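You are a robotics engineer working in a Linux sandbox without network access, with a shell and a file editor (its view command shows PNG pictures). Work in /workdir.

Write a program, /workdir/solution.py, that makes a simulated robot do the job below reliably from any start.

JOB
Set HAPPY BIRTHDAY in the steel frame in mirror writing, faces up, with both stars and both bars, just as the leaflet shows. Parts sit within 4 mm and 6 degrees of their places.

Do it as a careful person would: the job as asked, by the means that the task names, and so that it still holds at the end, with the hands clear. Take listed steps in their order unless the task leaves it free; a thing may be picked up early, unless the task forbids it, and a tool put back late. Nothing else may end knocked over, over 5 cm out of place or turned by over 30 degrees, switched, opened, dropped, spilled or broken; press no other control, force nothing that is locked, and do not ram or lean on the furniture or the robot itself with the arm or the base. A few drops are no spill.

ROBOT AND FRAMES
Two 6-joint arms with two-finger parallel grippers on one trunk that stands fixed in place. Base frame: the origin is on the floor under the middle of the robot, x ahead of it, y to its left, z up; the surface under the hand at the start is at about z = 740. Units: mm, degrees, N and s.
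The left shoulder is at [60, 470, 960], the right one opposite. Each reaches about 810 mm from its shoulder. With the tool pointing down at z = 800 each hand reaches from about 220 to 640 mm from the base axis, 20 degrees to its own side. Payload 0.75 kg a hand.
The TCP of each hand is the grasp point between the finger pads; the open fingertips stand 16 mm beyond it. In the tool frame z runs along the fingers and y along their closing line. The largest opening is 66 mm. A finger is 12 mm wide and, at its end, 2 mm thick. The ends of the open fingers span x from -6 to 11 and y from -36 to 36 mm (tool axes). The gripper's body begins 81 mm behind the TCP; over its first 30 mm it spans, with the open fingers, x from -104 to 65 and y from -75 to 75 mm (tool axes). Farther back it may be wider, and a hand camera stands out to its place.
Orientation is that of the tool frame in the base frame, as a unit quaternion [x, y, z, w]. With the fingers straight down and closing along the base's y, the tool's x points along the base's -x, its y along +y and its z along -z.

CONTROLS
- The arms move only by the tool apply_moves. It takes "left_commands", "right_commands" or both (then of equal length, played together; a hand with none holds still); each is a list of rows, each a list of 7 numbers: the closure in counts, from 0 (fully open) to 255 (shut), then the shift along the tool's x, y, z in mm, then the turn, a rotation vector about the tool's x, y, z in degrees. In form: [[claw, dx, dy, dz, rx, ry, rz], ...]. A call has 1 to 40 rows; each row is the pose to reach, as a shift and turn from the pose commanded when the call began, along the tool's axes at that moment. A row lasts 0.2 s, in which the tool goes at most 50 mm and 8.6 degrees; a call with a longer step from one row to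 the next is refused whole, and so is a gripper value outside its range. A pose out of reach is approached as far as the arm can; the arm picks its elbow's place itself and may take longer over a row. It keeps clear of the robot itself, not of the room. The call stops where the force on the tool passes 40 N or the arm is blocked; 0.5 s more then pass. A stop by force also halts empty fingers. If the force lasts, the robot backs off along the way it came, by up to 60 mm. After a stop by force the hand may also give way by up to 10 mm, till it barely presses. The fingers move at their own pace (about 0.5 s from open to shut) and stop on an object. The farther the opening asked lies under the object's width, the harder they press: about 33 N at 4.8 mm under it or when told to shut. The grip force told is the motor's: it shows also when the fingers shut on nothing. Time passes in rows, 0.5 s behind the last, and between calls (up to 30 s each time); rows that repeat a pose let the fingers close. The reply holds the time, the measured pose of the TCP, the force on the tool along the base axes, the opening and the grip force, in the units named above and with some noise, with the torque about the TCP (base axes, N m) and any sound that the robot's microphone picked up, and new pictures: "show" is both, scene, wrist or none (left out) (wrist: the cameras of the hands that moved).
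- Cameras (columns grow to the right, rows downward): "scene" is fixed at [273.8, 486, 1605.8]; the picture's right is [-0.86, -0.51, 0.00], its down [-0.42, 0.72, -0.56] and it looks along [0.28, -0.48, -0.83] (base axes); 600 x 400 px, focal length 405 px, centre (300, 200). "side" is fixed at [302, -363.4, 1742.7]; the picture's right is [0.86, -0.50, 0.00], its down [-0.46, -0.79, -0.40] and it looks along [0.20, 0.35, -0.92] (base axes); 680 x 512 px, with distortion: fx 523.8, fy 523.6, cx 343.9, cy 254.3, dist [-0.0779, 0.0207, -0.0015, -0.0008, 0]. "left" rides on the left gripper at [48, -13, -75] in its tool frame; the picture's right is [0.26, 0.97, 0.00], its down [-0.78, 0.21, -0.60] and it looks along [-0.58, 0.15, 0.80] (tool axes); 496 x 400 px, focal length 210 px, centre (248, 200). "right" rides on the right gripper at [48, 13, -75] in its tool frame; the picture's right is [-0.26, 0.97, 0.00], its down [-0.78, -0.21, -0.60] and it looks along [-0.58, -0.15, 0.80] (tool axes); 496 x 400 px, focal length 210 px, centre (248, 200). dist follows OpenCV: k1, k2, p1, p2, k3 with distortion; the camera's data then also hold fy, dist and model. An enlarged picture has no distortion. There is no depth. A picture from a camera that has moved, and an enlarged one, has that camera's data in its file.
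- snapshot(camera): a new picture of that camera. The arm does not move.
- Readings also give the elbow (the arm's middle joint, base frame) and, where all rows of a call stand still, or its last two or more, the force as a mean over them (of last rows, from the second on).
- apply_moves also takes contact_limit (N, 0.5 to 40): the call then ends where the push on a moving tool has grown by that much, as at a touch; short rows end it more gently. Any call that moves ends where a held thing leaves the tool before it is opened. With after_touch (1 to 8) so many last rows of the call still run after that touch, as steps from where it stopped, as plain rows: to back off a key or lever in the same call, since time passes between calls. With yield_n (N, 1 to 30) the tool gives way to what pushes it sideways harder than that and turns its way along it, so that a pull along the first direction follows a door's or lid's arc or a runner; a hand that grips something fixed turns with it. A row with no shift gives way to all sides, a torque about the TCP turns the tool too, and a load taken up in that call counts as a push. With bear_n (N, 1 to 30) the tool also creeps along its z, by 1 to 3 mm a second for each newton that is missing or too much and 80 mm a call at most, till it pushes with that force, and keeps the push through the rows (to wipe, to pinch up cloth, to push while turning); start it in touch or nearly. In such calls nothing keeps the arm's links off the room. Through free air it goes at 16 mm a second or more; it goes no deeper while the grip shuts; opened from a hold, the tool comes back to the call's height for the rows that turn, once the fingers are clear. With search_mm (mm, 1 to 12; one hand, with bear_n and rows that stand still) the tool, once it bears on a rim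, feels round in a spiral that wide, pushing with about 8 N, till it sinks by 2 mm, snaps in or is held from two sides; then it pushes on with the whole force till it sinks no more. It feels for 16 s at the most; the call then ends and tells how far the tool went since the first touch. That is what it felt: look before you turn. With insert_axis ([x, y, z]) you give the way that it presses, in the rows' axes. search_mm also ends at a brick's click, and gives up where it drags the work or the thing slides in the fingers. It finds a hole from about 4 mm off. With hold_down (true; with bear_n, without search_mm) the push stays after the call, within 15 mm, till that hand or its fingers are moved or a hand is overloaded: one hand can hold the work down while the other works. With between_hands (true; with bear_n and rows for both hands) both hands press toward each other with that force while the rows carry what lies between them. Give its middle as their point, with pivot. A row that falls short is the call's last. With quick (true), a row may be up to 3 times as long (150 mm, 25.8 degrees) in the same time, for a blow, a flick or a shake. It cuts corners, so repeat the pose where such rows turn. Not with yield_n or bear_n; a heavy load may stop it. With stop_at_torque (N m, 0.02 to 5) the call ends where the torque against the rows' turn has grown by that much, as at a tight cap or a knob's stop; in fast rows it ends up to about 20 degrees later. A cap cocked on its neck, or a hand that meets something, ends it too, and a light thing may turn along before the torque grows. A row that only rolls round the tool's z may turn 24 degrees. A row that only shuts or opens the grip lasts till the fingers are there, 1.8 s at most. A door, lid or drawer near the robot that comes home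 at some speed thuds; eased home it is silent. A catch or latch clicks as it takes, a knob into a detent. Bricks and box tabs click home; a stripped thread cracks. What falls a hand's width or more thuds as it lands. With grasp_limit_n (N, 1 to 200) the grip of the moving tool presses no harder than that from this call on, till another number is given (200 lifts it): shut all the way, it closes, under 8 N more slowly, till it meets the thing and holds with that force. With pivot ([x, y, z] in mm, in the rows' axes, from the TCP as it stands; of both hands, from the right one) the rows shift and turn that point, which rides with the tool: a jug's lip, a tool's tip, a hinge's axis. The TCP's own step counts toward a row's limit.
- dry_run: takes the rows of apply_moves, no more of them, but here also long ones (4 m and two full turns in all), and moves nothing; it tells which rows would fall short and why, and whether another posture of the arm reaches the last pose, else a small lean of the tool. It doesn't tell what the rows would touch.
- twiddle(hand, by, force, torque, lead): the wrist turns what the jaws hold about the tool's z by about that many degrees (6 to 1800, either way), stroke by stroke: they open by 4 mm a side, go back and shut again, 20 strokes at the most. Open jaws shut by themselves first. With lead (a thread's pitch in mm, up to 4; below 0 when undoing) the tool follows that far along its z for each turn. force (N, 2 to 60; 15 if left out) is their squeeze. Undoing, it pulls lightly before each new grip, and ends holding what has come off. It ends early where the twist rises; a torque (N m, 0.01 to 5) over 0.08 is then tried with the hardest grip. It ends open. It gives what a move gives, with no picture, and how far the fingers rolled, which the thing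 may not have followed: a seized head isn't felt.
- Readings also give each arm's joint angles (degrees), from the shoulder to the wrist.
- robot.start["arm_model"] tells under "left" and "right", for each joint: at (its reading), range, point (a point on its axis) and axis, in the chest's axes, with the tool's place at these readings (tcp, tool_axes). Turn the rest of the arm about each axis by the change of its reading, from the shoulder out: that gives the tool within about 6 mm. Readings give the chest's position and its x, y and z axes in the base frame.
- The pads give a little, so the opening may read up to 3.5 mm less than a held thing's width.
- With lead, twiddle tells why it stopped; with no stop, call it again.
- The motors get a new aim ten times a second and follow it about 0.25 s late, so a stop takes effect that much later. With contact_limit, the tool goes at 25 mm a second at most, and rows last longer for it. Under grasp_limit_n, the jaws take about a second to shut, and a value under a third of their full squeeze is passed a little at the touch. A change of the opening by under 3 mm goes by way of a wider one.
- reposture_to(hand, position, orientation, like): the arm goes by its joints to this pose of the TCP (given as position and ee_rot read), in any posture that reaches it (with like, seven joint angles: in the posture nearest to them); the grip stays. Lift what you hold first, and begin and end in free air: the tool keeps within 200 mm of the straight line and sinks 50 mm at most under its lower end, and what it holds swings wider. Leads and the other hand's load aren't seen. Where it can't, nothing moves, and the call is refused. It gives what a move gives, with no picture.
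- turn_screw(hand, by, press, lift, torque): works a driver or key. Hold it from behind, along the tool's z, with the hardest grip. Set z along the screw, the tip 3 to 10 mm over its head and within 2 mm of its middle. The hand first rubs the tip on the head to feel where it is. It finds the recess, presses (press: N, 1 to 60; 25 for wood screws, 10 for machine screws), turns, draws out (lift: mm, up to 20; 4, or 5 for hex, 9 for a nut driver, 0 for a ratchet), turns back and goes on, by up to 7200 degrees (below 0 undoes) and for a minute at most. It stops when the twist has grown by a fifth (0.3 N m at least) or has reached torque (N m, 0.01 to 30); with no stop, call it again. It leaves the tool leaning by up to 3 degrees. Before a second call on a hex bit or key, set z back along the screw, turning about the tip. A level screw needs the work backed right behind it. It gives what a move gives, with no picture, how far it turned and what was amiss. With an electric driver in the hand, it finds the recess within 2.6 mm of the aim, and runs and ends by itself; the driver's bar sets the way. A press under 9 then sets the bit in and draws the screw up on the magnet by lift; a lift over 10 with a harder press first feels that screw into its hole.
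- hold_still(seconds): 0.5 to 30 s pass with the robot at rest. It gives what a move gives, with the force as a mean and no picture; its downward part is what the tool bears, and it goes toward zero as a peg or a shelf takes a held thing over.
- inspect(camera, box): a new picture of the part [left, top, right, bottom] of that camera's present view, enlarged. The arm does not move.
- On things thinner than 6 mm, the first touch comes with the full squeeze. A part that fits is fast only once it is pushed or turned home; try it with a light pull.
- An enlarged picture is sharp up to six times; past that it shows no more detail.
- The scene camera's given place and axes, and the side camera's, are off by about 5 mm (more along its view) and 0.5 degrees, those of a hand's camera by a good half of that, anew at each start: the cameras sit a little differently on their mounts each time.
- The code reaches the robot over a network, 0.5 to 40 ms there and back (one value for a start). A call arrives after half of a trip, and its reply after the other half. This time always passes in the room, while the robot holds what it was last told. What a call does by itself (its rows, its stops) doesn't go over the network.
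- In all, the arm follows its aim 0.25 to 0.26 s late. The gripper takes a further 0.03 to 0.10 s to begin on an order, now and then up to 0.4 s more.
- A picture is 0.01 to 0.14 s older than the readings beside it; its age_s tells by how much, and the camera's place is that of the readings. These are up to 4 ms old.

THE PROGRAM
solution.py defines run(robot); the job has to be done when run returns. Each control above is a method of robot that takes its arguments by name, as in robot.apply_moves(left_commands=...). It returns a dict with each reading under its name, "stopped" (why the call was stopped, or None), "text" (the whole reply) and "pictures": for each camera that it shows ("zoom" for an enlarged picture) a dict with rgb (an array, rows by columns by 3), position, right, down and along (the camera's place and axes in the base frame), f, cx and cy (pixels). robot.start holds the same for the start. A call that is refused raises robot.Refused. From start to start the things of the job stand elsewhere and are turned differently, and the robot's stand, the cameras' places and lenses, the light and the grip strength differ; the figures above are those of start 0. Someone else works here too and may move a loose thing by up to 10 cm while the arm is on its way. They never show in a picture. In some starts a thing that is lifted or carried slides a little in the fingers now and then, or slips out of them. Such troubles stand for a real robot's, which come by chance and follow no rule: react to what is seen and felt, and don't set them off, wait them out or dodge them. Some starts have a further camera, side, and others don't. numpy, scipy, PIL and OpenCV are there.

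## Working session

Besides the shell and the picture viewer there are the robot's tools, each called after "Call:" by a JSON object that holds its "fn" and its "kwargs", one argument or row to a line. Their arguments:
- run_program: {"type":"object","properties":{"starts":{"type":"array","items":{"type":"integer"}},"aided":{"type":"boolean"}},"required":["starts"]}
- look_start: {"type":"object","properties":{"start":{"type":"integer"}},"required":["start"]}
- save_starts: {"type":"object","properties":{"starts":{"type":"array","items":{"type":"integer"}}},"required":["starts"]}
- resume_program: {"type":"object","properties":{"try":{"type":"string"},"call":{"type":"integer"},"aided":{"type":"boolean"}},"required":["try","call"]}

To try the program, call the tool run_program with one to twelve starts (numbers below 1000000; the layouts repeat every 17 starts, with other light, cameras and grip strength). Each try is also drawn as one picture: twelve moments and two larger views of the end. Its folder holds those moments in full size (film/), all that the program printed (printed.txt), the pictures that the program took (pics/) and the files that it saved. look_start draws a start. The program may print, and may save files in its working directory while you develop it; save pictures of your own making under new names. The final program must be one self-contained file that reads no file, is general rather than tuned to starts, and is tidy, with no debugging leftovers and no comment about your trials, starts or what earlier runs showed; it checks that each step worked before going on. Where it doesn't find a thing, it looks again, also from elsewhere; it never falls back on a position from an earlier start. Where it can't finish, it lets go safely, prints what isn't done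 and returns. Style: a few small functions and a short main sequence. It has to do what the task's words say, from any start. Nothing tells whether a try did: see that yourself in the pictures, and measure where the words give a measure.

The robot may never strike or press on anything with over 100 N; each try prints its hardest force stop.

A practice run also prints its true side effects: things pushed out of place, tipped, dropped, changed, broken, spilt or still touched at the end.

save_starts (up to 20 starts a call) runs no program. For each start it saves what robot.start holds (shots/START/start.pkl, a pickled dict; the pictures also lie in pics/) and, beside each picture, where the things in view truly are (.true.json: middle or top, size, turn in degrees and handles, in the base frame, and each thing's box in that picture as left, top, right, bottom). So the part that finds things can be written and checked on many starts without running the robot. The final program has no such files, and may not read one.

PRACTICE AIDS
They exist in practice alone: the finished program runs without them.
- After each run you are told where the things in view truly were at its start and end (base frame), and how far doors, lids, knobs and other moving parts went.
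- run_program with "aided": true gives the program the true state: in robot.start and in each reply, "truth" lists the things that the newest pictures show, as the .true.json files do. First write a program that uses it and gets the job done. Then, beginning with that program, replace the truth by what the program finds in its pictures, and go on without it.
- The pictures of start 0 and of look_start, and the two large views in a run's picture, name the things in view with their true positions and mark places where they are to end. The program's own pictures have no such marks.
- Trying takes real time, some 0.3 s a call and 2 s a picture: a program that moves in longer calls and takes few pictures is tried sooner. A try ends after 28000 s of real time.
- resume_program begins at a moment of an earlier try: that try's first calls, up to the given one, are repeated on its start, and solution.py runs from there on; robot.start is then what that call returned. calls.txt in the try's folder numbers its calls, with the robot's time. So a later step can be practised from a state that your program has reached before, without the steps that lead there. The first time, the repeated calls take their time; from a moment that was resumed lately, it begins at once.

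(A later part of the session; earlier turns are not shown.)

```bash
cd /workdir && cat dev/p1.py dev/devlog.py dev/p2.py
```

```text
"""Set HAPPY BIRTHDAY in the steel frame, in the order of the leaflet.

The frame is drawn to where both arms reach it. Each part is then found with a hand camera,
carried over, brought up against its neighbour and lowered along it. The arms' readings are
only good to some millimetres and degrees, so every look also corrects the hand's pose
against the type case or the frame. Units: mm and degrees. A thing's own axes: x to the right,
y away from the reader, z up from the middle of its underside.
"""
import itertools
from collections import Counter, namedtuple
from contextlib import suppress
from functools import lru_cache

import cv2
import numpy as np
from scipy.ndimage import maximum_filter1d
from scipy.spatial.distance import cdist
from scipy.spatial.transform import Rotation

TABLE = 740.0
CASE_FLOOR, FRAME_FLOOR = TABLE + 8, TABLE + 10
INNER_X, INNER_Y, WALL, WALL_HEIGHT = 78.65, 45.1, 15.0, 13.0
DEPTH, BODY, RELIEF = 25.2, 20.0, 3.0
WIDTHS = {"A": 20.5, "B": 18.4, "D": 19.6, "E": 15.5, "H": 21.5, "I": 12.1, "N": 23.3, "P": 17.6,
          "R": 22.4, "T": 16.4, "Y": 24.3, "*": 26.9}
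SIZES = {kind: (width, DEPTH, BODY) for kind, width in WIDTHS.items()}
SIZES.update(brown=(155.3, 17.7, 13.2), blue=(155.3, 19.4, 12.0))
KNOB_TOP, KNOB_RADIUS = 34.0, 6.7

# Weights on log red, green and blue in which a thing stands out from what lies round it.
INK = (-2.0, 0.0, 1.2)
RED = (3.0, -3.0, 0.0)
BLUE = (-1.0, 0.0, 1.0)
WOOD = (1.5, 0.0, -1.5)
STEEL = (-1.5, -2.5, 3.0)
DARK = (-0.3, -0.4, -0.3)


class Trouble(Exception):
    """A step that could not be done."""


class OutOfReach(Trouble):
    """A pose that the arm cannot take."""


# ---------------------------------------------------------------- poses

def pose(position=(0, 0, 0), rotation=np.eye(3)):
    result = np.eye(4)
    result[:3, :3], result[:3, 3] = rotation, position
    return result


def shift(x=0.0, y=0.0, z=0.0):
    return pose((x, y, z))


def turn(axes, *angles):
    return pose(rotation=Rotation.from_euler(axes, angles if len(angles) > 1 else angles[0], degrees=True).as_matrix())


def twist(vector):
    """The pose for a shift and a rotation vector."""
    return pose(vector[:3], Rotation.from_rotvec(vector[3:], degrees=True).as_matrix())


def untwist(motion):
    return np.r_[motion[:3, 3], Rotation.from_matrix(motion[:3, :3]).as_rotvec(degrees=True)]


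def inverse(place):
    return pose(-place[:3, :3].T @ place[:3, 3], place[:3, :3].T)


def carry(place, points):
    return np.asarray(points, float) @ place[:3, :3].T + place[:3, 3]


def upright(x, y, z, yaw):
    return shift(x, y, z) @ turn("z", yaw)


def yaw_of(place):
    return np.degrees(np.arctan2(place[1, 0], place[0, 0]))


def lean_of(place):
    return np.degrees(np.arccos(np.clip(place[2, 2], -1, 1)))


def wrap(angle, period=360):
    return (angle + period / 2) % period - period / 2


def difference(goal, place):
    """The shift and the turn, along the base axes, that take place to goal."""
    return untwist(pose(goal[:3, 3] - place[:3, 3], goal[:3, :3] @ place[:3, :3].T))


def moved(place, step):
    """The pose after a shift and a turn about its own origin, along the base axes."""
    return pose(place[:3, 3] + step[:3], twist(step)[:3, :3] @ place[:3, :3])


# ---------------------------------------------------------------- shapes
# An outline has a row for each point on an edge: place (3), outward normal (3), direction of
# the edge (3), height of the side wall under it (1) and the colour weights of the thing (3).

def edge(start, end, outward, drop, colour, spacing=2.5):
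    start, end = np.asarray(start, float), np.asarray(end, float)
    length = np.linalg.norm(end - start)
    count = max(2, int(length / spacing))
    points = start + np.outer((np.arange(count) + 0.5) / count, end - start)
    return np.c_[points, np.tile(np.r_[outward, (end - start) / length, drop, colour], (count, 1))]


def rectangle(left, right, near, far, top, drop, colour, hollow=False, spacing=2.5):
    corners = np.array([(left, near, top), (right, near, top), (right, far, top), (left, far, top)])[::-1 if hollow else 1]
    sides = np.roll(corners, -1, axis=0) - corners
    normals = np.cross(sides, (0, 0, 1)) / np.linalg.norm(sides, axis=1, keepdims=True)
    return np.vstack([edge(a, a + side, normal, drop, colour, spacing) for a, side, normal in zip(corners, sides, normals)])


def placed(outline, place):
    rotation = place[:3, :3].T
    return np.c_[carry(place, outline[:, :3]), outline[:, 3:6] @ rotation, outline[:, 6:9] @ rotation, outline[:, 9:]]


def bowl(stem, left, top, bottom, radius):
    """The middle line of a stroke that runs from a stem round to the left and back."""
    quarter = np.radians(np.arange(90, 181, 10))
    arc = radius * np.c_[1 + np.cos(quarter), np.sin(quarter) - 1]
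    return [(stem, top), *(arc + (left, top)), *(arc[::-1] * (1, -1) + (left, bottom)), (stem, bottom)]


def stem(x):
    return [(x, -13), (x, 13)]


def beam(y, left=-13, right=13):
    return [(left, y), (right, y)]


STROKES = {
    "A": [[(-8.3, -13), (0, 11), (8.3, -13)], beam(-4, -5, 5)],
    "B": [stem(6), bowl(6, -5.15, 9.25, 0.5, 4.37), bowl(6, -6, 0.5, -9.25, 4.87)],
    "D": [stem(6.6), bowl(6.6, -6.6, 9.25, -9.25, 6.1)],
    "E": [stem(4.55), beam(9.25), beam(-9.25), beam(0, -2.2)],
    "H": [stem(-7.55), stem(7.55), beam(0.2)],
    "I": [stem(0), beam(9.25), beam(-9.25)],
    "N": [stem(-8.5), stem(8.5), [(-8, -11), (8, 11)]],
    "P": [stem(5.55), bowl(5.55, -5.6, 9.25, -1.05, 5.15)],
    "R": [stem(8), bowl(8, -6.95, 9.25, -0.5, 4.87), [(0, -0.5), (-8.8, -13)]],
    "T": [stem(0), beam(9.25)],
    "Y": [[(-10, 13), (0, -0.6), (10, 13)], [(0, -0.6), (0, -13)]],
}


@lru_cache(None)
def glyph(kind):
    """The raised face of a block as a mask of 32 by 32 mm, at 10 px a mm."""
    def pixels(points):
        return np.int32(np.round((np.array(points) * (10, -10) + 159.5) * 16))

    mask = np.zeros((320, 320), np.uint8)
    if kind == "*":
        angles, radii = np.radians(90 + 36 * np.arange(10)), np.tile([10.85, 4.93], 5)
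        return cv2.fillPoly(mask, [pixels(np.c_[radii * np.cos(angles), radii * np.sin(angles) - 0.7])], 1, shift=4)
    cv2.polylines(mask, [pixels(stroke) for stroke in STROKES[kind]], False, 1, 34, shift=4)
    along = abs(np.arange(320) - 159.5) / 10
    return mask * np.uint8(np.outer(along < 11, along < WIDTHS[kind] / 2 - 1.45))


@lru_cache(None)
def glyph_outline(kind):
    rows = []
    for contour in cv2.findContours(glyph(kind), cv2.RETR_LIST, cv2.CHAIN_APPROX_NONE)[0]:
        corners = (cv2.approxPolyDP(contour, 1.5, True)[:, 0] - 159.5) / (10, -10)
        for start, end in zip(corners, np.roll(corners, -1, axis=0)):
            length = np.linalg.norm(end - start)
            if length > 1.5:
                outward = (end[1] - start[1]) / length, (start[0] - end[0]) / length, 0
                rows.append(edge((*start, BODY + RELIEF), (*end, BODY + RELIEF), outward, RELIEF,
                                 RED if kind == "*" else INK, spacing=1.2))
    return np.vstack(rows)


def body_outline(kind, spacing=2.5):
    width, depth, height = SIZES[kind]
    colour = {"brown": RED, "blue": BLUE}.get(kind, WOOD)
    return rectangle(-width / 2, width / 2, -depth / 2, depth / 2, height, height, colour, spacing=spacing)


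def ends_outline(kind):
    outline = body_outline(kind, spacing=0.6)
    return outline[outline[:, 3] != 0]


def bar_outline(kind):
    return np.vstack([body_outline(kind), ends_outline(kind)])


def knob_outline():
    rim = edge((KNOB_RADIUS, -1, KNOB_TOP), (KNOB_RADIUS, 1, KNOB_TOP), (1, 0, 0), KNOB_TOP - SIZES["blue"][2], WOOD)
    return np.vstack([placed(rim, turn("z", angle)) for angle in range(0, 360, 12)])


def part_outline(kind):
    if kind == "blue":
        return np.vstack([bar_outline(kind), knob_outline()])
    return glyph_outline(kind) if kind in WIDTHS else bar_outline(kind)


def case_outline():
    """The compartments of a type case: their floors are lighter than the dividers round them."""
    columns, rows = [(-111.3, -37), (-33, 33), (37, 111.3)], [(2, 60), (-60, -2), (-127.2, -64)]
    cells = [(*column, *row) for column in columns for row in rows] + [(-111.3, 111.3, 64, 125.6)]
    outline = np.vstack([rectangle(*cell, 3.0, 3.0, RED, hollow=True, spacing=6) for cell in cells])
    rim = (abs(outline[:, 0]) > 111) | (abs(outline[:, 1]) > 125.5)
    outline[rim, 2] = outline[rim, 9] = 7.2
    return outline


def rim_outline():
    return rectangle(-115, 115, -130.8, 129.2, 7.2, 15.2, WOOD, spacing=5)


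def frame_outline():
    x, y = INNER_X, INNER_Y
    return np.vstack([rectangle(-x, x, -y, y, WALL_HEIGHT, WALL_HEIGHT, STEEL, hollow=True),
                      rectangle(-x - WALL, x + WALL, -y - WALL, y + WALL, WALL_HEIGHT, WALL_HEIGHT, STEEL)])


def solid(kind, place):
    """A part as a box that hides what lies behind it: its pose and two opposite corners."""
    width, depth, height = SIZES[kind]
    return place, np.array([-width / 2, -depth / 2, 0]), np.array([width / 2, depth / 2, height])


def walls(frame):
    x, y, top = INNER_X, INNER_Y, WALL_HEIGHT
    spans = [(-x - WALL, -y, -x, y), (x, -y, x + WALL, y), (-x, -y - WALL, x, -y), (-x, y, x, y + WALL)]
    return [(frame, np.array([a, b, 0]), np.array([c, d, top])) for a, b, c, d in spans]


def fingertip_outline(opening):
    """The edges of both fingers near their ends, from the point midway between the tips."""
    rows = []
    for side in (-1, 1):
        y = side * opening / 2
        rows += [edge((5, y, 0), (-5, y, 0), (0, -side * 0.5, 1), 0, DARK, 0.7),
                 edge((-5, y, 0), (-9.6, y, -22), (-1, -side * 0.5, 0), 0, DARK, 1.5),
                 edge((5, y + side * 1.4, 0), (8.4, y + side * 10.6, -22), (0.5, side * 0.2, 0.5), 0, DARK, 1.5)]
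    return np.vstack(rows)


FINGER = np.array([(x, y, z) for z, xs, ys in [(0, (-5, 5), (0, 1.5)), (-45, (-15, 12), (0, 21)), (-66, (-42, 22), (0, 32)),
                                             (-80, (-104, 22), (0, 45))]
                   for x in xs for y in ys], float)


import time as _time, pickle as _pickle
np.set_printoptions(precision=2, suppress=True, linewidth=220)
_LOG = open("log.txt", "w")
_COUNT = [0]
def log(*a):
    print(*[round(float(x), 2) if isinstance(x, (float, np.floating)) else x for x in a], file=_LOG, flush=True)
def show(tag, view, *outlines, solids=()):
    im = np.clip(np.exp(view.log) - 25, 0, 255).astype(np.uint8)
    cv2.drawContours(im, cv2.findContours(view.covered, cv2.RETR_LIST, cv2.CHAIN_APPROX_NONE)[0], -1, (255, 0, 255), 1)
    for o, col in zip(outlines, itertools.cycle([(0, 255, 0), (0, 255, 255), (255, 255, 0)])):
        for u in silhouette(view, o, solids)[1]:
            cv2.circle(im, (int(u[0] * 16), int(u[1] * 16)), 10, col, -1, cv2.LINE_AA, 4)
    _COUNT[0] += 1
    name = f"v{_COUNT[0]:03d}_{tag.replace('*', 'star')}"
    cv2.putText(im, name, (4, 14), 0, 0.5, (255, 255, 255), 1, cv2.LINE_AA)
    cv2.imwrite(name + ".jpg", np.ascontiguousarray(im[..., ::-1]), [1, 88])
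    log("   [", name, "]")
def brief(place):
    return np.r_[place[:3, 3], Rotation.from_matrix(place[:3, :3]).as_euler("xyz", degrees=True)]


def record(*a):
    with open("moves.pkl", "ab") as f: _pickle.dump(a, f)
def truly(hand, near):
    things = hand.truth["things"] if isinstance(hand.truth, dict) else hand.truth
    fr = [t for t in things or [] if "frame" in t["name"]]
    if not fr: return ""
    F = upright(*fr[0]["centre"][:2], 750, fr[0]["yaw"])
    rest = [(carry(inverse(F), t["centre"]) - (0, 0, 11.5), t) for t in things if t is not fr[0]]
    if not rest: return ""
    p, t = min(rest, key=lambda x: np.linalg.norm(x[0] - near[:3]))
    return f"TRUE {t['name'][-3:]} {p} {t['yaw'] - fr[0]['yaw']} {t['tilt']}"


_CALLS = open("calls.log", "w")
def trace(hand, reply):
    extra = [l for l in reply["text"].split("\n") if not l.startswith(("left_", "right_", "chest", "clock", "right joints", "left joints"))]
    print(reply["clock"], hand.side, "cmd", hand.command[:3, 3], "off", difference(hand.reading, hand.command), "F", hand.force, "w", hand.width, *extra, file=_CALLS, flush=True)
    if extra: log("  TEXT", *extra)
# ---------------------------------------------------------------- seeing

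class View:
    """A picture with the pose of its camera and a mask of the pixels that the fingers cover."""

    def __init__(self, picture, correction=np.eye(4)):
        axes = np.stack([picture["right"], picture["down"], picture["along"]], axis=1)
        self.eye = correction @ pose(picture["position"], Rotation.from_matrix(axes).as_matrix())
        self.focal, self.centre = picture["f"], np.array([picture["cx"], picture["cy"]]) - 0.5
        rgb = np.float32(picture["rgb"])
        if picture.get("dist") is not None:
            lens = np.array([[self.focal, 0, self.centre[0]], [0, self.focal, self.centre[1]], [0, 0, 1]])
            rgb = cv2.undistort(rgb, lens, np.asarray(picture["dist"], float))
        self.log = np.log(cv2.GaussianBlur(rgb, (0, 0), 0.8) + 25)
        self.covered = np.zeros(rgb.shape[:2], np.uint8)

    def pixels(self, points):
        local = carry(inverse(self.eye), points)
        return local[..., :2] / np.maximum(local[..., 2:], 1.0) * self.focal + self.centre

    def cover(self, points):
        hull = cv2.convexHull(np.int32(self.pixels(points)))
        cv2.fillConvexPoly(self.covered, hull, 1)
        cv2.polylines(self.covered, [hull], True, 1, 7)

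    def shows(self, pixels):
        covered = cv2.remap(self.covered, np.float32(pixels), None, cv2.INTER_NEAREST, borderValue=1)
        return covered == 0

    def sample(self, pixels):
        return cv2.remap(self.log, np.float32(pixels), None, cv2.INTER_LINEAR, borderMode=cv2.BORDER_REPLICATE)

    def plan(self, place, half, scale):
        """The xy plane of a pose as seen from straight above, and where the picture shows it."""
        steps = (np.arange(2 * int(half * scale)) + 0.5) / scale - int(half * scale) / scale
        x, y = np.meshgrid(steps, -steps)
        pixels = self.pixels(carry(place, np.stack([x, y, 0 * x], axis=-1)))
        return self.sample(pixels), self.shows(pixels)


def hidden(points, eye, solids):
    """Which points have a box between them and the camera."""
    result = np.zeros(len(points), bool)
    for place, low, high in solids:
        local = carry(inverse(place), points)
        rays = carry(inverse(place), eye) - local + 1e-9
        first, second = (low + 0.2 - local) / rays, (high - 0.2 - local) / rays
        enter, leave = np.minimum(first, second).max(axis=1), np.maximum(first, second).min(axis=1)
        result |= (enter < leave) & (leave > 0)
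    return result


def contour(outline, eye):
    """Where a thing ends as seen from eye: at the foot of the side walls that face it, else at their top."""
    facing = np.sum(outline[:, 3:6] * (eye - outline[:, :3]), axis=1) > 0
    return outline[:, :3] + np.cross(outline[:, 6:9], outline[:, 3:6]) * (facing * outline[:, 9])[:, None]


def silhouette(view, outline, solids):
    """The visible points of an outline: places, pixels, outward normals in the picture, colours."""
    eye = view.eye[:3, 3]
    points = contour(outline, eye)
    pixels = view.pixels(points)
    along = view.pixels(points + outline[:, 6:9]) - pixels
    normals = along[:, ::-1] * (1, -1) / np.maximum(np.linalg.norm(along, axis=1, keepdims=True), 1e-6)
    normals *= np.sign(np.sum(normals * (view.pixels(points + outline[:, 3:6]) - pixels), axis=1, keepdims=True))
    seen = view.shows(pixels[None])[0] & ~hidden(points + 0.5 * outline[:, 3:6], eye, solids)
    return points[seen], pixels[seen], normals[seen], outline[seen, 10:]


def edges_near(view, pixels, normals, colours, reach):
    """Across each point: how clear an edge of its colour lies at each pixel, and exactly where."""
    steps = np.arange(-reach - 2, reach + 3)
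    across = pixels[:, None] + normals[:, None] * steps[:, None]
    along = (normals[:, ::-1] * (1, -1))[:, None]
    level = np.einsum("ijk,ik->ij", sum(view.sample(across + along * k) for k in (-1.5, 0, 1.5)) / 3, colours)
    fall = level[:, :-2] - level[:, 2:]
    before, middle, after = fall[:, :-2], fall[:, 1:-1], fall[:, 2:]
    peak = (middle > before) & (middle >= after) & (middle > 0.03) & view.shows(across[:, 2:-2])
    offsets = steps[2:-2] + peak * 0.5 * (before - after) / np.minimum(before - 2 * middle + after, -1e-6)
    return peak * middle ** 2 / (middle ** 2 + 0.15 ** 2), offsets


def best_guess(clearness, slopes, free):
    """The motion, in units of its spread, that lays most points on edges, by a narrowing random search."""
    random, reach = np.random.default_rng(0), clearness.shape[1] // 2
    mean, cover, rows = np.zeros(6), np.diag(free * 1.3 ** 2), np.arange(len(slopes))
    for count in (3000, 800, 600, 400, 400):
        guesses = random.multivariate_normal(mean, cover, count)
        tolerance = np.sqrt(np.mean(np.sum(slopes @ cover * slopes, axis=1))) / 4
        blunt = maximum_filter1d(clearness, 2 * int(tolerance + 1) + 1, axis=1)
        scores = blunt[rows, np.clip(np.rint(guesses @ slopes.T).astype(int) + reach, 0, 2 * reach)].mean(axis=1)
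        best = guesses[np.argsort(0.004 * np.sum(guesses ** 2, axis=1) - scores)[:20]]
        mean, cover = best[:8].mean(axis=0), 1.2 * np.cov(best.T) + 0.03 * cover
    return mean


def fit(view, outline, pivot, spread, solids=()):
    """Lay an outline on its edges in a picture.

    spread tells how far off it may be, as a shift and a turn in the axes of pivot. Returns the
    motion that brings it there and the share of its visible points that then lie on an edge.
    """
    spread, state, share = np.asarray(spread, float), np.zeros(6), 0.0
    for stage in range(4):
        motion = pivot @ twist(state * spread) @ inverse(pivot)
        points, pixels, normals, colours = silhouette(view, placed(outline, motion), solids)
        if len(points) < 20:
            return np.eye(4), 0.0
        nudges = [pivot @ twist((state + step) * spread) @ inverse(motion @ pivot) for step in 0.01 * np.eye(6)]
        slopes = np.stack([np.sum((view.pixels(carry(m, points)) - pixels) * normals, axis=1) for m in nudges], 1) * 100
        doubt = np.sqrt(np.mean(np.sum(slopes ** 2, axis=1)))
        reach = int(np.clip(3.5 * doubt, 6, 120)) if stage == 0 else 8
        clearness, offsets = edges_near(view, pixels, normals, colours, reach)
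        some = slice(None, None, 1 + len(points) // 400)
        step = best_guess(clearness[some], slopes[some], spread > 0) if stage == 0 else np.zeros(6)
        for blur in [(3, 2), (3, 2.2, 1.6), (1.6, 1.2), (1.1, 1.0, 0.9)][stage]:
            weights = clearness * np.exp(-0.5 * ((offsets - (slopes @ step)[:, None]) / blur) ** 2)
            total = weights.sum(axis=1)
            trust = slopes.T * total / (total + 0.15) / 2.0 ** 2
            targets = np.sum(weights * offsets, axis=1) / np.maximum(total, 1e-9)
            step = np.linalg.solve(trust @ slopes + np.eye(6), trust @ targets - state)
        state += step
        share = np.mean(np.any((clearness > 0.15) & (abs(offsets - (slopes @ step)[:, None]) < 1.6), axis=1))
    return pivot @ twist(state * spread) @ inverse(pivot), share


def search(view, outline, around, half, yaws, scale, count=1):
    """The likeliest poses of a thing that stands within half of around, each with its score."""
    top, eye = outline[:, 2].max(), carry(inverse(around), view.eye[:3, 3])
    margin = int(np.linalg.norm(outline[:, :2], axis=1).max() * scale + 2 * outline[:, 9].max() * scale + 2)
    image, shown = view.plan(around @ shift(z=top), (int(half * scale) + margin + 0.01) / scale, scale)
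    level = image @ np.float32(outline[0, 10:])
    fall = np.dstack([-cv2.Sobel(level, -1, 1, 0), cv2.Sobel(level, -1, 0, 1)]) / 4
    fall *= (cv2.erode(np.uint8(shown), None) / np.hypot(np.linalg.norm(fall, axis=2), 0.2))[..., None]
    scores = []
    for yaw in yaws:
        turned = placed(outline, turn("z", yaw))
        points = contour(turned, eye)
        flat = points[:, :2] + (eye - points)[:, :2] * (top - points[:, 2:]) / (eye[2] - points[:, 2:])
        cells = np.clip(np.rint(flat * (scale, -scale)).astype(int) + margin, 0, 2 * margin)
        template = np.zeros((2 * margin + 1, 2 * margin + 1, 2), np.float32)
        np.add.at(template, (cells[:, 1], cells[:, 0]), turned[:, 3:5] / len(cells))
        scores.append(cv2.matchTemplate(fall, template, cv2.TM_CCORR))
    best, which, found = np.max(scores, axis=0), np.argmax(scores, axis=0), []
    for _ in range(count):
        _, score, _, (column, row) = cv2.minMaxLoc(best)
        x, y = (np.array([column, row]) + 0.5 - len(best) / 2) / (scale, -scale)
        found.append((around @ upright(x, y, 0, yaws[which[row, column]]), score))
        cv2.circle(best, (column, row), int(0.6 * margin), -1, -1)
    return found


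def likeness(view, kind, place):
    """How well the face of a block at this pose matches the glyph of a kind, from -1 to 1."""
    image, shown = view.plan(place @ shift(z=BODY + RELIEF), 16, 2)
    along = abs(np.arange(64) - 31.5) / 2
    face = shown & np.outer(along < DEPTH / 2 - 0.5, along < WIDTHS[kind] / 2 - 0.5)
    model = cv2.GaussianBlur(cv2.resize(np.float32(glyph(kind)), (64, 64), interpolation=cv2.INTER_AREA), (0, 0), 1)
    level = image @ np.float32(RED if kind == "*" else INK)
    if face.sum() < 2.5 * DEPTH * WIDTHS[kind] or level[face].std() < 0.05:
        return 0.0
    return np.corrcoef(level[face], model[face])[0, 1]
```

```bash
cd /workdir && cat dev/p3.py
```

```text
# ---------------------------------------------------------------- arms

SIDES = {"left": 1, "right": -1}
LOWEST, HIGHEST = np.array([-170, -100, -67, -170, 5, -174]), np.array([170, 69.5, 84, 170, 124, 174])
FRICTION = np.array([0.56, 1.15, 0.75, 0.2, 0.2, 0.3])  # how far a joint's aim turns back before it follows
WIDEST = 66.0
CLEAR = TABLE + 50  # what moves at this height passes over everything


def arm_pose(side, joints):
    return (shift(60, 470 * SIDES[side], 960) @ turn("ZY", *joints[:2]) @ shift(60, 0, 300) @ turn("y", joints[2])
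            @ shift(300) @ turn("XYX", *joints[3:]) @ turn("y", 90) @ shift(z=200))


def arm_joints(side, tool):
    """The joint angles for a pose of the tool; out of reach, those of the stretched arm."""
    x, y, z = carry(tool, (0, 0, -200)) - (60, 470 * SIDES[side], 960)
    upper, span = np.hypot(60, 300), np.linalg.norm([x, y, z])
    rise = np.arctan2(z, np.hypot(x, y))
    near, far = np.arccos(np.clip([(span ** 2 + 3600) / (2 * upper * span), (span ** 2 - 3600) / (600 * span)], -1, 1))
    waist, shoulder, slope = np.degrees([np.arctan2(y, x), np.arctan2(300, 60) - rise - near, far - rise])
    wrist = inverse(turn("ZY", waist, slope)) @ tool @ turn("y", -90)
    return np.r_[waist, shoulder, slope - shoulder, Rotation.from_matrix(wrist[:3, :3]).as_euler("XYX", degrees=True)]


def pointing(heading, pitch=0.0, roll=0.0):
    """Fingers down. At heading 0 they close along y, and the camera sits towards -x."""
    return turn("z", heading) @ turn("y", 180) @ turn("yx", pitch, roll)


def rows_between(side, start, end):
    """Poses of the tool from one set of joint angles to another, each within a row's step of the last."""
    step = difference(arm_pose(side, end), arm_pose(side, start))
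    count = int(max(np.linalg.norm(step[:3]) / 45, np.linalg.norm(step[3:]) / 7.5, abs(end - start).max() / 10)) + 1
    return [arm_pose(side, joints) for joints in np.linspace(start, end, count + 1)[1:]]


class Hand:
    """One arm. Poses are true ones, of the point midway between the fingertips unless said otherwise."""

    def __init__(self, robot, side):
        self.robot, self.side, self.sign = robot, side, SIDES[side]
        self.note(robot.start)
        self.rest_at(self.reading)
        self.opening = WIDEST
        self.tips, self.tips_known = shift(4, 0, 16), False
        self.bias, self.biases = np.zeros(6), {}
        self.load = None

    def note(self, reply):
        rotation = Rotation.from_quat(reply[self.side + "_ee_rot"]).as_matrix()
        self.reading, self.width = pose(reply[self.side + "_position"], rotation), reply[self.side + "_width"]
        self.joints, self.posture = arm_joints(self.side, self.reading), reply[self.side + "_joint angles"]
        self.picture = (reply.get("pictures") or {}).get(self.side)
        self.force = np.array(reply[self.side + "_wrist_force"])  # DEV
        self.clock = reply["clock"]  # DEV
        self.truth = reply.get("truth")  # DEV

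    def rest_at(self, command):
        self.command, self.aim, self.adrift = command, self.joints, False
        self.way, self.lag = np.zeros(6), np.zeros(6)

    @property
    def place(self):
        return moved(self.reading, self.bias) @ self.tips

    def joints_for(self, place):
        return arm_joints(self.side, moved(place @ inverse(self.tips), -self.bias))

    def reaches(self, place, elbow=-45.0):
        """Whether a pose lies within the joints' ranges, with the elbow no straighter than given."""
        joints = self.joints_for(place)
        return bool(np.all(joints > LOWEST + 3) and np.all(joints < HIGHEST - 3) and joints[2] > elbow)

    def fingers(self, pitch):
        """Fingers down and closing along y, with the camera on the hand's own side."""
        return pointing(90 + 90 * self.sign, pitch)

    def within_reach(self, place, below=0.0):
        """The pose, leaning ahead round a point below it no more than the arm needs to come from above."""
        pivot = shift(*place[:3, 3] - (0, 0, below))
        for lean in range(0, 32, 2):
            leaning = pivot @ turn("y", -lean) @ inverse(pivot) @ place
            if all(self.reaches(shift(z=z) @ leaning, -40 - 0.6 * lean) for z in (0, 35)):
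                return leaning
        raise OutOfReach(f"the {self.side} hand does not reach that far")

    def overlook(self, place):
        """A pose from which the camera looks down on a place."""
        return self.within_reach(upright(*place[:3, 3], -90) @ shift(self.sign * 10, -20, 135) @ self.fingers(20), 220)

    def send(self, commands, look=False, **options):
        """Play commanded poses of the tool. Tells whether they ran to their end."""
        claw = float(np.clip(255 * (1 - self.opening / WIDEST), 0, 255))
        for first in range(0, len(commands), 40):
            batch = commands[first:first + 40]
            rows = [[claw, *map(float, untwist(inverse(self.command) @ command))] for command in batch]
            show = "wrist" if look and first + 40 >= len(commands) else "none"
            reply = self.robot.apply_moves(**{self.side + "_commands": rows}, show=show, **options)
            self.note(reply)
            self.command = batch[-1]
            trace(self, reply)  # DEV
            if reply["stopped"]:
                log("  STOPPED", reply["stopped"])  # DEV
                self.rest_at(self.reading)
            elif "out of reach" in reply["text"]:
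                self.adrift = True
            if self.load and self.width < self.load.width - 5:
                self.load.lose()
            if reply["stopped"]:
                return False
        return True

    def follow(self, course, free=True, look=False):
        """Run through joint angles, each led by its friction. A free run also learns how they lag."""
        commands = []
        for joints in course:
            step = joints - self.aim
            way = np.where(abs(step) > 0.03, np.sign(step), self.way)
            change = (self.way - way) * FRICTION / 2
            self.way, self.lag = way, self.lag + change
            if not commands and change.any():
                commands.append(self.aim - self.lag)
            self.aim = np.where(abs(step) > 0.03, joints, self.aim)
            commands.append(self.aim - self.lag)
        commands = np.clip(commands + commands[-1:], LOWEST, HIGHEST)
        starts = [arm_joints(self.side, self.command), *commands]
        done = self.send([row for pair in zip(starts, commands) for row in rows_between(self.side, *pair)], look)
        if done and free:
            log("    ", self.side, "miss", difference(self.reading, arm_pose(self.side, self.aim)), "dq", self.joints - self.aim, "way", self.way, "t", self.clock)  # DEV
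            record(self.side, self.joints, self.aim, commands[-1], self.way, len(course), self.clock)  # DEV
            self.aim, self.lag = self.joints, self.lag + 0.7 * (self.joints - commands[-1] - self.lag)
        return done

    def go(self, *places, pace=30.0, free=True, look=False):
        """Move along straight lines, pace to a row, and slow down towards the end of each."""
        start, course = moved(arm_pose(self.side, self.aim), self.bias) @ self.tips, [self.aim]
        for end in places:
            step, roll = difference(end, start), course[-1][5]
            count = int(max(np.linalg.norm(step[:3]) / pace, np.linalg.norm(step[3:]) / 5.5) + 1.5)
            shares = np.r_[np.arange(1, count) / (count - 0.6), 1.0]
            line = np.array([self.joints_for(moved(start, step * share)) for share in shares])
            line[:, 5] = roll + shares * (line[-1, 5] - roll)
            start, course = end, [*course, *line]
        return self.follow(course[1:], free, look)

    def anchor(self):
        """Command the present pose outright, as the rows cannot once the robot has cut one short."""
        log("ANCHOR", self.adrift, self.lag)  # DEV
        here = self.reading
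        self.note(self.robot.reposture_to(hand=self.side, position=here[:3, 3].tolist(), like=list(self.posture),
                                          orientation=Rotation.from_matrix(here[:3, :3]).as_quat().tolist()))
        self.rest_at(here)

    def travel(self, goal, look=False):
        """Go to a pose by a way that stays above what stands on the table."""
        clear = CLEAR + (self.load.hang if self.load else 10)
        start, height = self.place, max(min(self.place[2, 3], goal[2, 3]), clear)
        stops = [shift(z=height - place[2, 3]) @ place for place in (start, goal) if place[2, 3] < height - 4]
        if not self.go(*stops, goal, pace=35, look=look):
            raise Trouble(f"the {self.side} hand was stopped on its way")
        if self.adrift or abs(self.lag[:3]).max() > 3.5:
            self.anchor()
            self.go(goal, look=look)
        if np.linalg.norm(difference(goal, self.place)[:3]) > 15:
            self.go(goal, look=look)

    def park(self):
        self.travel(shift(400, 330 * self.sign, 880) @ pointing(90 * self.sign, 15))

    def settle(self, goal, sideways, height):
        """Work off what a move has left over, unless something is in the way. Returns what is left."""
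        lag = self.lag
        for attempt in range(6):
            miss = difference(goal, self.place)
            if np.hypot(*miss[:2]) < sideways and abs(miss[2]) < height and np.linalg.norm(miss[3:]) < 1.2:
                break
            if attempt >= 2 and miss[2] < -4.5:
                self.lag = lag
                break
            self.go(goal)
        log("   settled", attempt, difference(goal, self.place))  # DEV
        return np.linalg.norm(difference(goal, self.place)[:3])

    def grip(self, opening, **options):
        self.opening = opening
        self.send([self.command] * 2, **options)

    def view(self, around=None, size=50.0):
        """The present picture of the hand's camera, or an enlarged one of size round a point."""
        if self.picture is None:
            self.picture = self.robot.snapshot(camera=self.side)["pictures"][self.side]
        correction, picture = moved(self.reading, self.bias) @ inverse(self.reading), self.picture
        if around is not None:
            picture = enlarged(self.robot, self.side, View(picture, correction), around, size)
        view = View(picture, correction)
        for side in (-1, 1):
            view.cover(carry(self.place, (FINGER + (0, self.width / 2 + 1, 0)) * (1, side, 1)))
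        return view

    def find_tips(self):
        """The camera sits a little differently each time, so see where the open fingertips lie for it."""
        view = self.view()
        view.covered[:] = 0
        outline = placed(fingertip_outline(self.width + 0.7), self.place)
        motion, share = fit(view, outline, self.place, (3, 3, 3, 0.3, 0.3, 0.3))
        if share > 0.7:
            self.tips, self.tips_known = self.tips @ inverse(self.place) @ motion @ self.place, True
        log("tips", self.side, untwist(self.tips), share)  # DEV


def enlarged(robot, camera, view, around, size):
    rows, columns = view.covered.shape
    width = np.clip(size * view.focal / carry(inverse(view.eye), around)[2], columns / 6, columns)
    half = np.array([width, width * rows / columns]) / 2
    middle = np.clip(view.pixels(around), half, (columns, rows) - half)
    box = [int(value) for value in (*(middle - half), *(middle + half))]
    return robot.inspect(camera=camera, box=box)["pictures"]["zoom"]
```

```bash
cd /workdir && cat dev/p4.py
```

```text
# ---------------------------------------------------------------- what lies on the table

NEAR, FAR, FINE = (2.5, 2.5, 1.2, 0.7, 0.7, 0.7), (8, 8, 5, 3, 3, 3), (1.2, 1.2, 0.8, 0.4, 0.4, 0.4)
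FLAT, ANYHOW = (2.5, 2.5, 0, 0, 0, 3), (5, 5, 6, 4, 4, 3)


class Holder:
    """A type case or the frame. It is what a hand's pose is corrected against."""

    def __init__(self, name, outline, rim, around, yaws):
        self.name, self.outline, self.rim, self.around, self.yaws = name, outline, rim, around, yaws
        self.place = None

    def gap(self, place):
        """How far a pose lies outside the rim."""
        return np.max(abs((inverse(self.place) @ place)[:2, 3]) - self.rim[:, :2].max(axis=0))


class Part:
    """A block or a bar, with its pose in the axes of the holder that it lies in or near."""

    def __init__(self, kind, holder, place, spread=FLAT):
        self.kind, self.holder, self.spread, self.slot = kind, holder, spread, None
        self.place = place

    @property
    def place(self):
        return self.holder.place @ self.local

    @place.setter
    def place(self, place):
        self.local = inverse(self.holder.place) @ place


def measure(view, kind, place, spread, solids=()):
    """The pose of a part that is expected near place, and the share of its outline that is seen there."""
    pivot = place @ shift(z=SIZES[kind][2])
    motion, share = fit(view, placed(part_outline(kind), place), pivot, spread, solids)
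    log("  measure", kind, untwist(inverse(pivot) @ motion @ pivot), share, likeness(view, kind, motion @ place) if kind in WIDTHS else "")  # DEV
    if (0.5 < share < 0.75) or kind not in WIDTHS or spread[2] > 2: show(kind, view, placed(part_outline(kind), motion @ place), solids=solids)  # DEV
    return motion @ place, share


def confirmed(view, kind, place, spread, solids=()):
    """The measured pose of a part, or None if what is seen near place is not that part."""
    place, share = measure(view, kind, place, spread, solids)
    if kind in WIDTHS:
        return place if share > 0.75 and likeness(view, kind, place) > 0.8 else None
    ends = fit(view, placed(ends_outline(kind), place), place, (1, 0, 0, 0, 0, 0), solids)[1]
    log("     ends", ends)  # DEV
    return place if share > 0.62 and ends > 0.4 else None


def blocks_in(view, kinds, around, half, yaws):
    """The kinds and poses of the blocks that a view shows near a pose, the clearest first."""
    seen = [(likeness(view, kind, place) + 0.3 * score, kind, place)
            for kind in kinds for place, score in search(view, glyph_outline(kind), around, half, yaws, 1.2, 3)
            if score > 0.45 and view.plan(place @ shift(z=BODY), 15, 1)[1].all()]
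    return [(kind, place) for score, kind, place in sorted(seen, key=lambda item: -item[0]) if score > 1.02]


def bars_in(view, kinds, around, half, yaws, spread):
    for kind in kinds:
        outline = bar_outline(kind)
        for place, score in search(view, outline, around, half, yaws, 0.5, 2):
            middle = carry(place, np.linspace((-70, 0, SIZES[kind][2]), (70, 0, SIZES[kind][2]), 30))
            colour = np.median(view.sample(view.pixels(middle)[None]) @ outline[0, 10:])
            log("  bar", kind, brief(place), score, colour)  # DEV
            place = confirmed(view, kind, place, spread) if score > 0.3 and colour > 0.3 else None
            if place is not None:
                yield kind, place
                break


class Bench:
    """The robot's two hands and what it knows of the things on the table."""

    def __init__(self, robot):
        self.robot, self.parts, self.lost, self.reviewed = robot, [], [], False
        self.hands = {side: Hand(robot, side) for side in SIDES}
        self.frame = Holder("frame", frame_outline(), frame_outline(), upright(450, 0, FRAME_FLOOR, -90), range(-88, 90, 4))
        self.cases = {side: Holder(side + " case", case_outline(), rim_outline(), upright(520, 270 * sign, CASE_FLOOR, -90),
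                                   range(-45, 46, 3)) for side, sign in SIDES.items()}
        self.holders = self.frame, *self.cases.values()

    @property
    def set_parts(self):
        return [part for part in self.parts if part.slot]

    def hand_for(self, place):
        return self.hands["left" if place[1, 3] > 0 else "right"]

    def holder_at(self, place):
        return min(self.holders, key=lambda holder: holder.gap(place))

    def solids(self, but=None):
        boxes = [solid(part.kind, part.place) for part in self.parts if part is not but]
        boxes += [solid(hand.load.kind, hand.load.place) for hand in self.hands.values() if hand.load]
        return boxes + walls(self.frame.place)

    def is_free(self, place, but=None):
        return all(np.linalg.norm(part.place[:2, 3] - place[:2, 3]) > 11 for part in self.parts if part is not but)

    def make_room(self, hand):
        for other in self.hands.values():
            if other is not hand and other.sign * other.place[1, 3] < 200:
                other.park()

    def overviews(self):
        """Views of the whole table, from ever other places."""
        fixed = [name for name in ("scene", "side") if name in self.robot.start["pictures"]]
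        for x, y, z, heading in ((320, 430, 960, 25), (330, 200, 1020, 0), (400, 330, 1000, 60)):
            for hand in self.hands.values():
                if not hand.load:
                    hand.travel(shift(x, y * hand.sign, z) @ pointing(heading * hand.sign))
            yield [View(self.robot.snapshot(camera=name)["pictures"][name]) for name in fixed]
            yield [hand.view() for hand in self.hands.values()]

    def locate(self, holder, views=None):
        """Find a holder roughly."""
        for views in itertools.chain([views] if views else [], self.overviews()):
            found = [search(view, holder.rim, holder.around, 250, holder.yaws, 0.3)[0] for view in views]
            place, score = max(found, key=lambda item: item[1])
            log("locate", holder.name, brief(place), score)  # DEV
            if score > 0.6:
                holder.place = place
                return
        raise Trouble(f"the {holder.name} was not found")

    def sight(self, hand, holder, spread):
        """The error of the hand's reading by which it would see the holder in place, and how well that fits."""
        marks = [placed(glyph_outline(part.kind)[::3], part.place) for part in self.set_parts
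                 if hand.load and part.holder is holder and part.kind in WIDTHS]
        outline, before = np.vstack([placed(holder.outline, holder.place), *marks]), hand.bias
        for stage in (spread, FINE):
            motion, share = fit(hand.view(), outline, hand.place, stage, self.solids())
            hand.bias = difference(inverse(motion) @ moved(hand.reading, hand.bias), hand.reading)
        log("  align", hand.side, holder.name, hand.bias, share)  # DEV
        if share < 0.9 or hand.load: show(holder.name[:4], hand.view(), outline, solids=self.solids())  # DEV
        bias, hand.bias = hand.bias, before
        return share, bias

    def align(self, hand, holder):
        """Correct the hand's pose by how it sees the holder. Tells whether the holder was there."""
        share, bias = self.sight(hand, holder, NEAR) if holder in hand.biases else (0, None)
        if share < 0.88:
            share, bias = max((share, bias), self.sight(hand, holder, FAR), key=lambda item: item[0])
        if share > 0.78:
            hand.bias = hand.biases[holder] = bias
        return share > 0.78

    def forget(self, holder):
        for hand in self.hands.values():
            hand.biases.pop(holder, None)

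    def refind(self, hand, holder):
        """Take a holder's place from a view of all of it."""
        self.forget(holder)
        for _ in range(3):
            expected, yaws, tries = holder.place, range(-45, 46, 3), []
            hand.travel(hand.overlook(expected), look=True)
            if not hand.tips_known:
                hand.find_tips()
            for holder.place, _ in (*search(hand.view(), holder.outline, expected, 130, yaws, 0.3, 2),
                                    *search(hand.view(), holder.rim, expected, 130, yaws, 0.15, 2), (expected, 0)):
                tries.append((*self.sight(hand, holder, FAR), holder.place))
                if tries[-1][0] > 0.93:
                    break
            share, bias, place = max(tries, key=lambda item: item[0])
            if share > 0.78:
                seen = inverse(moved(hand.reading, bias)) @ place
                hand.bias = hand.biases[holder] = np.where([1, 1, 0, 0, 0, 1], hand.bias, bias)
                seen = moved(hand.reading, hand.bias) @ seen
                holder.place = upright(*seen[:2, 3], expected[2, 3], yaw_of(seen))
                log("refound", holder.name, brief(holder.place))  # DEV
                return
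            holder.place = expected
            self.locate(holder)
        raise Trouble(f"the {hand.side} hand does not see the {holder.name}")

    def visit(self, hand, holder, aim):
        """Take the hand to the pose aim() by a holder and align it there, wherever the holder has got to."""
        self.make_room(hand)
        for attempt in range(3):
            if attempt or not any(holder in each.biases for each in self.hands.values()):
                self.refind(hand, holder)
            hand.bias = hand.biases.get(holder, hand.bias)
            hand.travel(aim(), look=True)
            if hand.load:
                hand.load.look()
            if self.align(hand, holder) or holder.gap(hand.place) > 25:
                return
        raise Trouble(f"the {hand.side} hand does not see the {holder.name}")

    def add(self, found, spread=FLAT):
        """Take in the parts that are new. Tells whether there were any."""
        count = len(self.parts)
        for kind, place in found:
            if self.is_free(place):
                self.parts.append(Part(kind, self.holder_at(place), place, spread))
                log("  read", kind, brief(self.parts[-1].local))  # DEV
        return len(self.parts) > count

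    def take_stock(self, hand):
        case = self.cases[hand.side]
        for y in (-60, 0, 70):
            self.visit(hand, case, lambda: hand.overlook(case.place @ shift(0, y)))
            middle = case.place @ shift(0, y)
            self.add(blocks_in(hand.view(middle[:3, 3], 270), WIDTHS, middle, 100, (-8, 0, 8)))
        self.add(bars_in(hand.view(), ("brown", "blue"), case.place @ shift(0, 90), 40, range(-12, 13, 3), FLAT))

    def lose(self, part):
        log("MISSING", part.kind, brief(part.place))  # DEV
        self.parts.remove(part)
        self.lost.append((part.kind, part.place))

    def seek(self, kind, last):
        """Look for a part round where it was last, then all over the table."""
        ring = last[:2, 3] + [(0, 0), (70, 0), (0, 70), (0, -70), (-70, 0)]
        grid = itertools.product((290, 410, 530, 640), range(-450, 451, 130))
        for x, y in (*ring, *sorted(grid, key=lambda spot: np.linalg.norm(spot - last[:2, 3]))):
            around = upright(max(x, 280), max(y, -450), TABLE, yaw_of(last))
            hand, holder = self.hand_for(around), self.holder_at(around)
            around[2, 3], hand.opening = holder.place[2, 3] if holder.gap(around) < 0 else TABLE, WIDEST
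            try:
                self.visit(hand, holder, lambda: hand.overlook(around))
            except OutOfReach:
                continue
            view = hand.view(around[:3, 3], 270) if kind in WIDTHS else hand.view()
            show("seek", view)  # DEV
            for yaws in (range(-36, 37, 6), range(42, 320, 6)) if kind in WIDTHS else (range(-90, 90, 3),):
                found = (blocks_in(view, [kind], around, 110, yaws) if kind in WIDTHS
                         else bars_in(view, [kind], around, 110, yaws, ANYHOW))
                if self.add(found, ANYHOW):
                    return
        raise Trouble(f"the {kind} was not found")

    def recheck(self, view, part):
        """Take a part's pose anew from a view. Tells whether it is still at or near its place."""
        def guesses():
            yield part.place
            outline, half = (glyph_outline(part.kind), 20) if part.kind in WIDTHS else (bar_outline(part.kind), 35)
            for place, _ in search(view, outline, part.place, half, range(-24, 25, 3), 1.2, 2):
                yield place

        for guess in guesses():
            place = confirmed(view, part.kind, guess, part.spread, self.solids(but=part))
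            if place is not None and self.is_free(place, but=part):
                part.place = place
                return True
        return False

    def review(self, hand):
        """Look down on the frame and take the poses of the parts that are set."""
        hand.opening, unseen = WIDEST, self.set_parts
        for x, y, z in ((10, 0, 85), (-20, 20, 100), (50, -20, 95), (0, -30, 120)):
            self.visit(hand, self.frame, lambda: hand.within_reach(
                self.frame.place @ shift(-hand.sign * x, y, z) @ hand.fingers(18), 150))
            view = hand.view(carry(self.frame.place, (0, 0, BODY)), 260) if unseen else None
            unseen = [part for part in unseen if not self.recheck(view, part)]
            if view: show("review", view, *[placed(part_outline(part.kind), part.place) for part in self.set_parts])  # DEV
            if not unseen:
                break
        log("REVIEW", " ".join(f"{p.kind}({p.local[0, 3] - p.slot.x:.1f} {p.local[1, 3] - p.slot.y:.1f} {yaw_of(p.local):.0f})" for p in self.set_parts), "unseen", [p.kind for p in unseen], "t", hand.clock)  # DEV
        for part in unseen:
            self.lose(part)
        self.reviewed = True
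```

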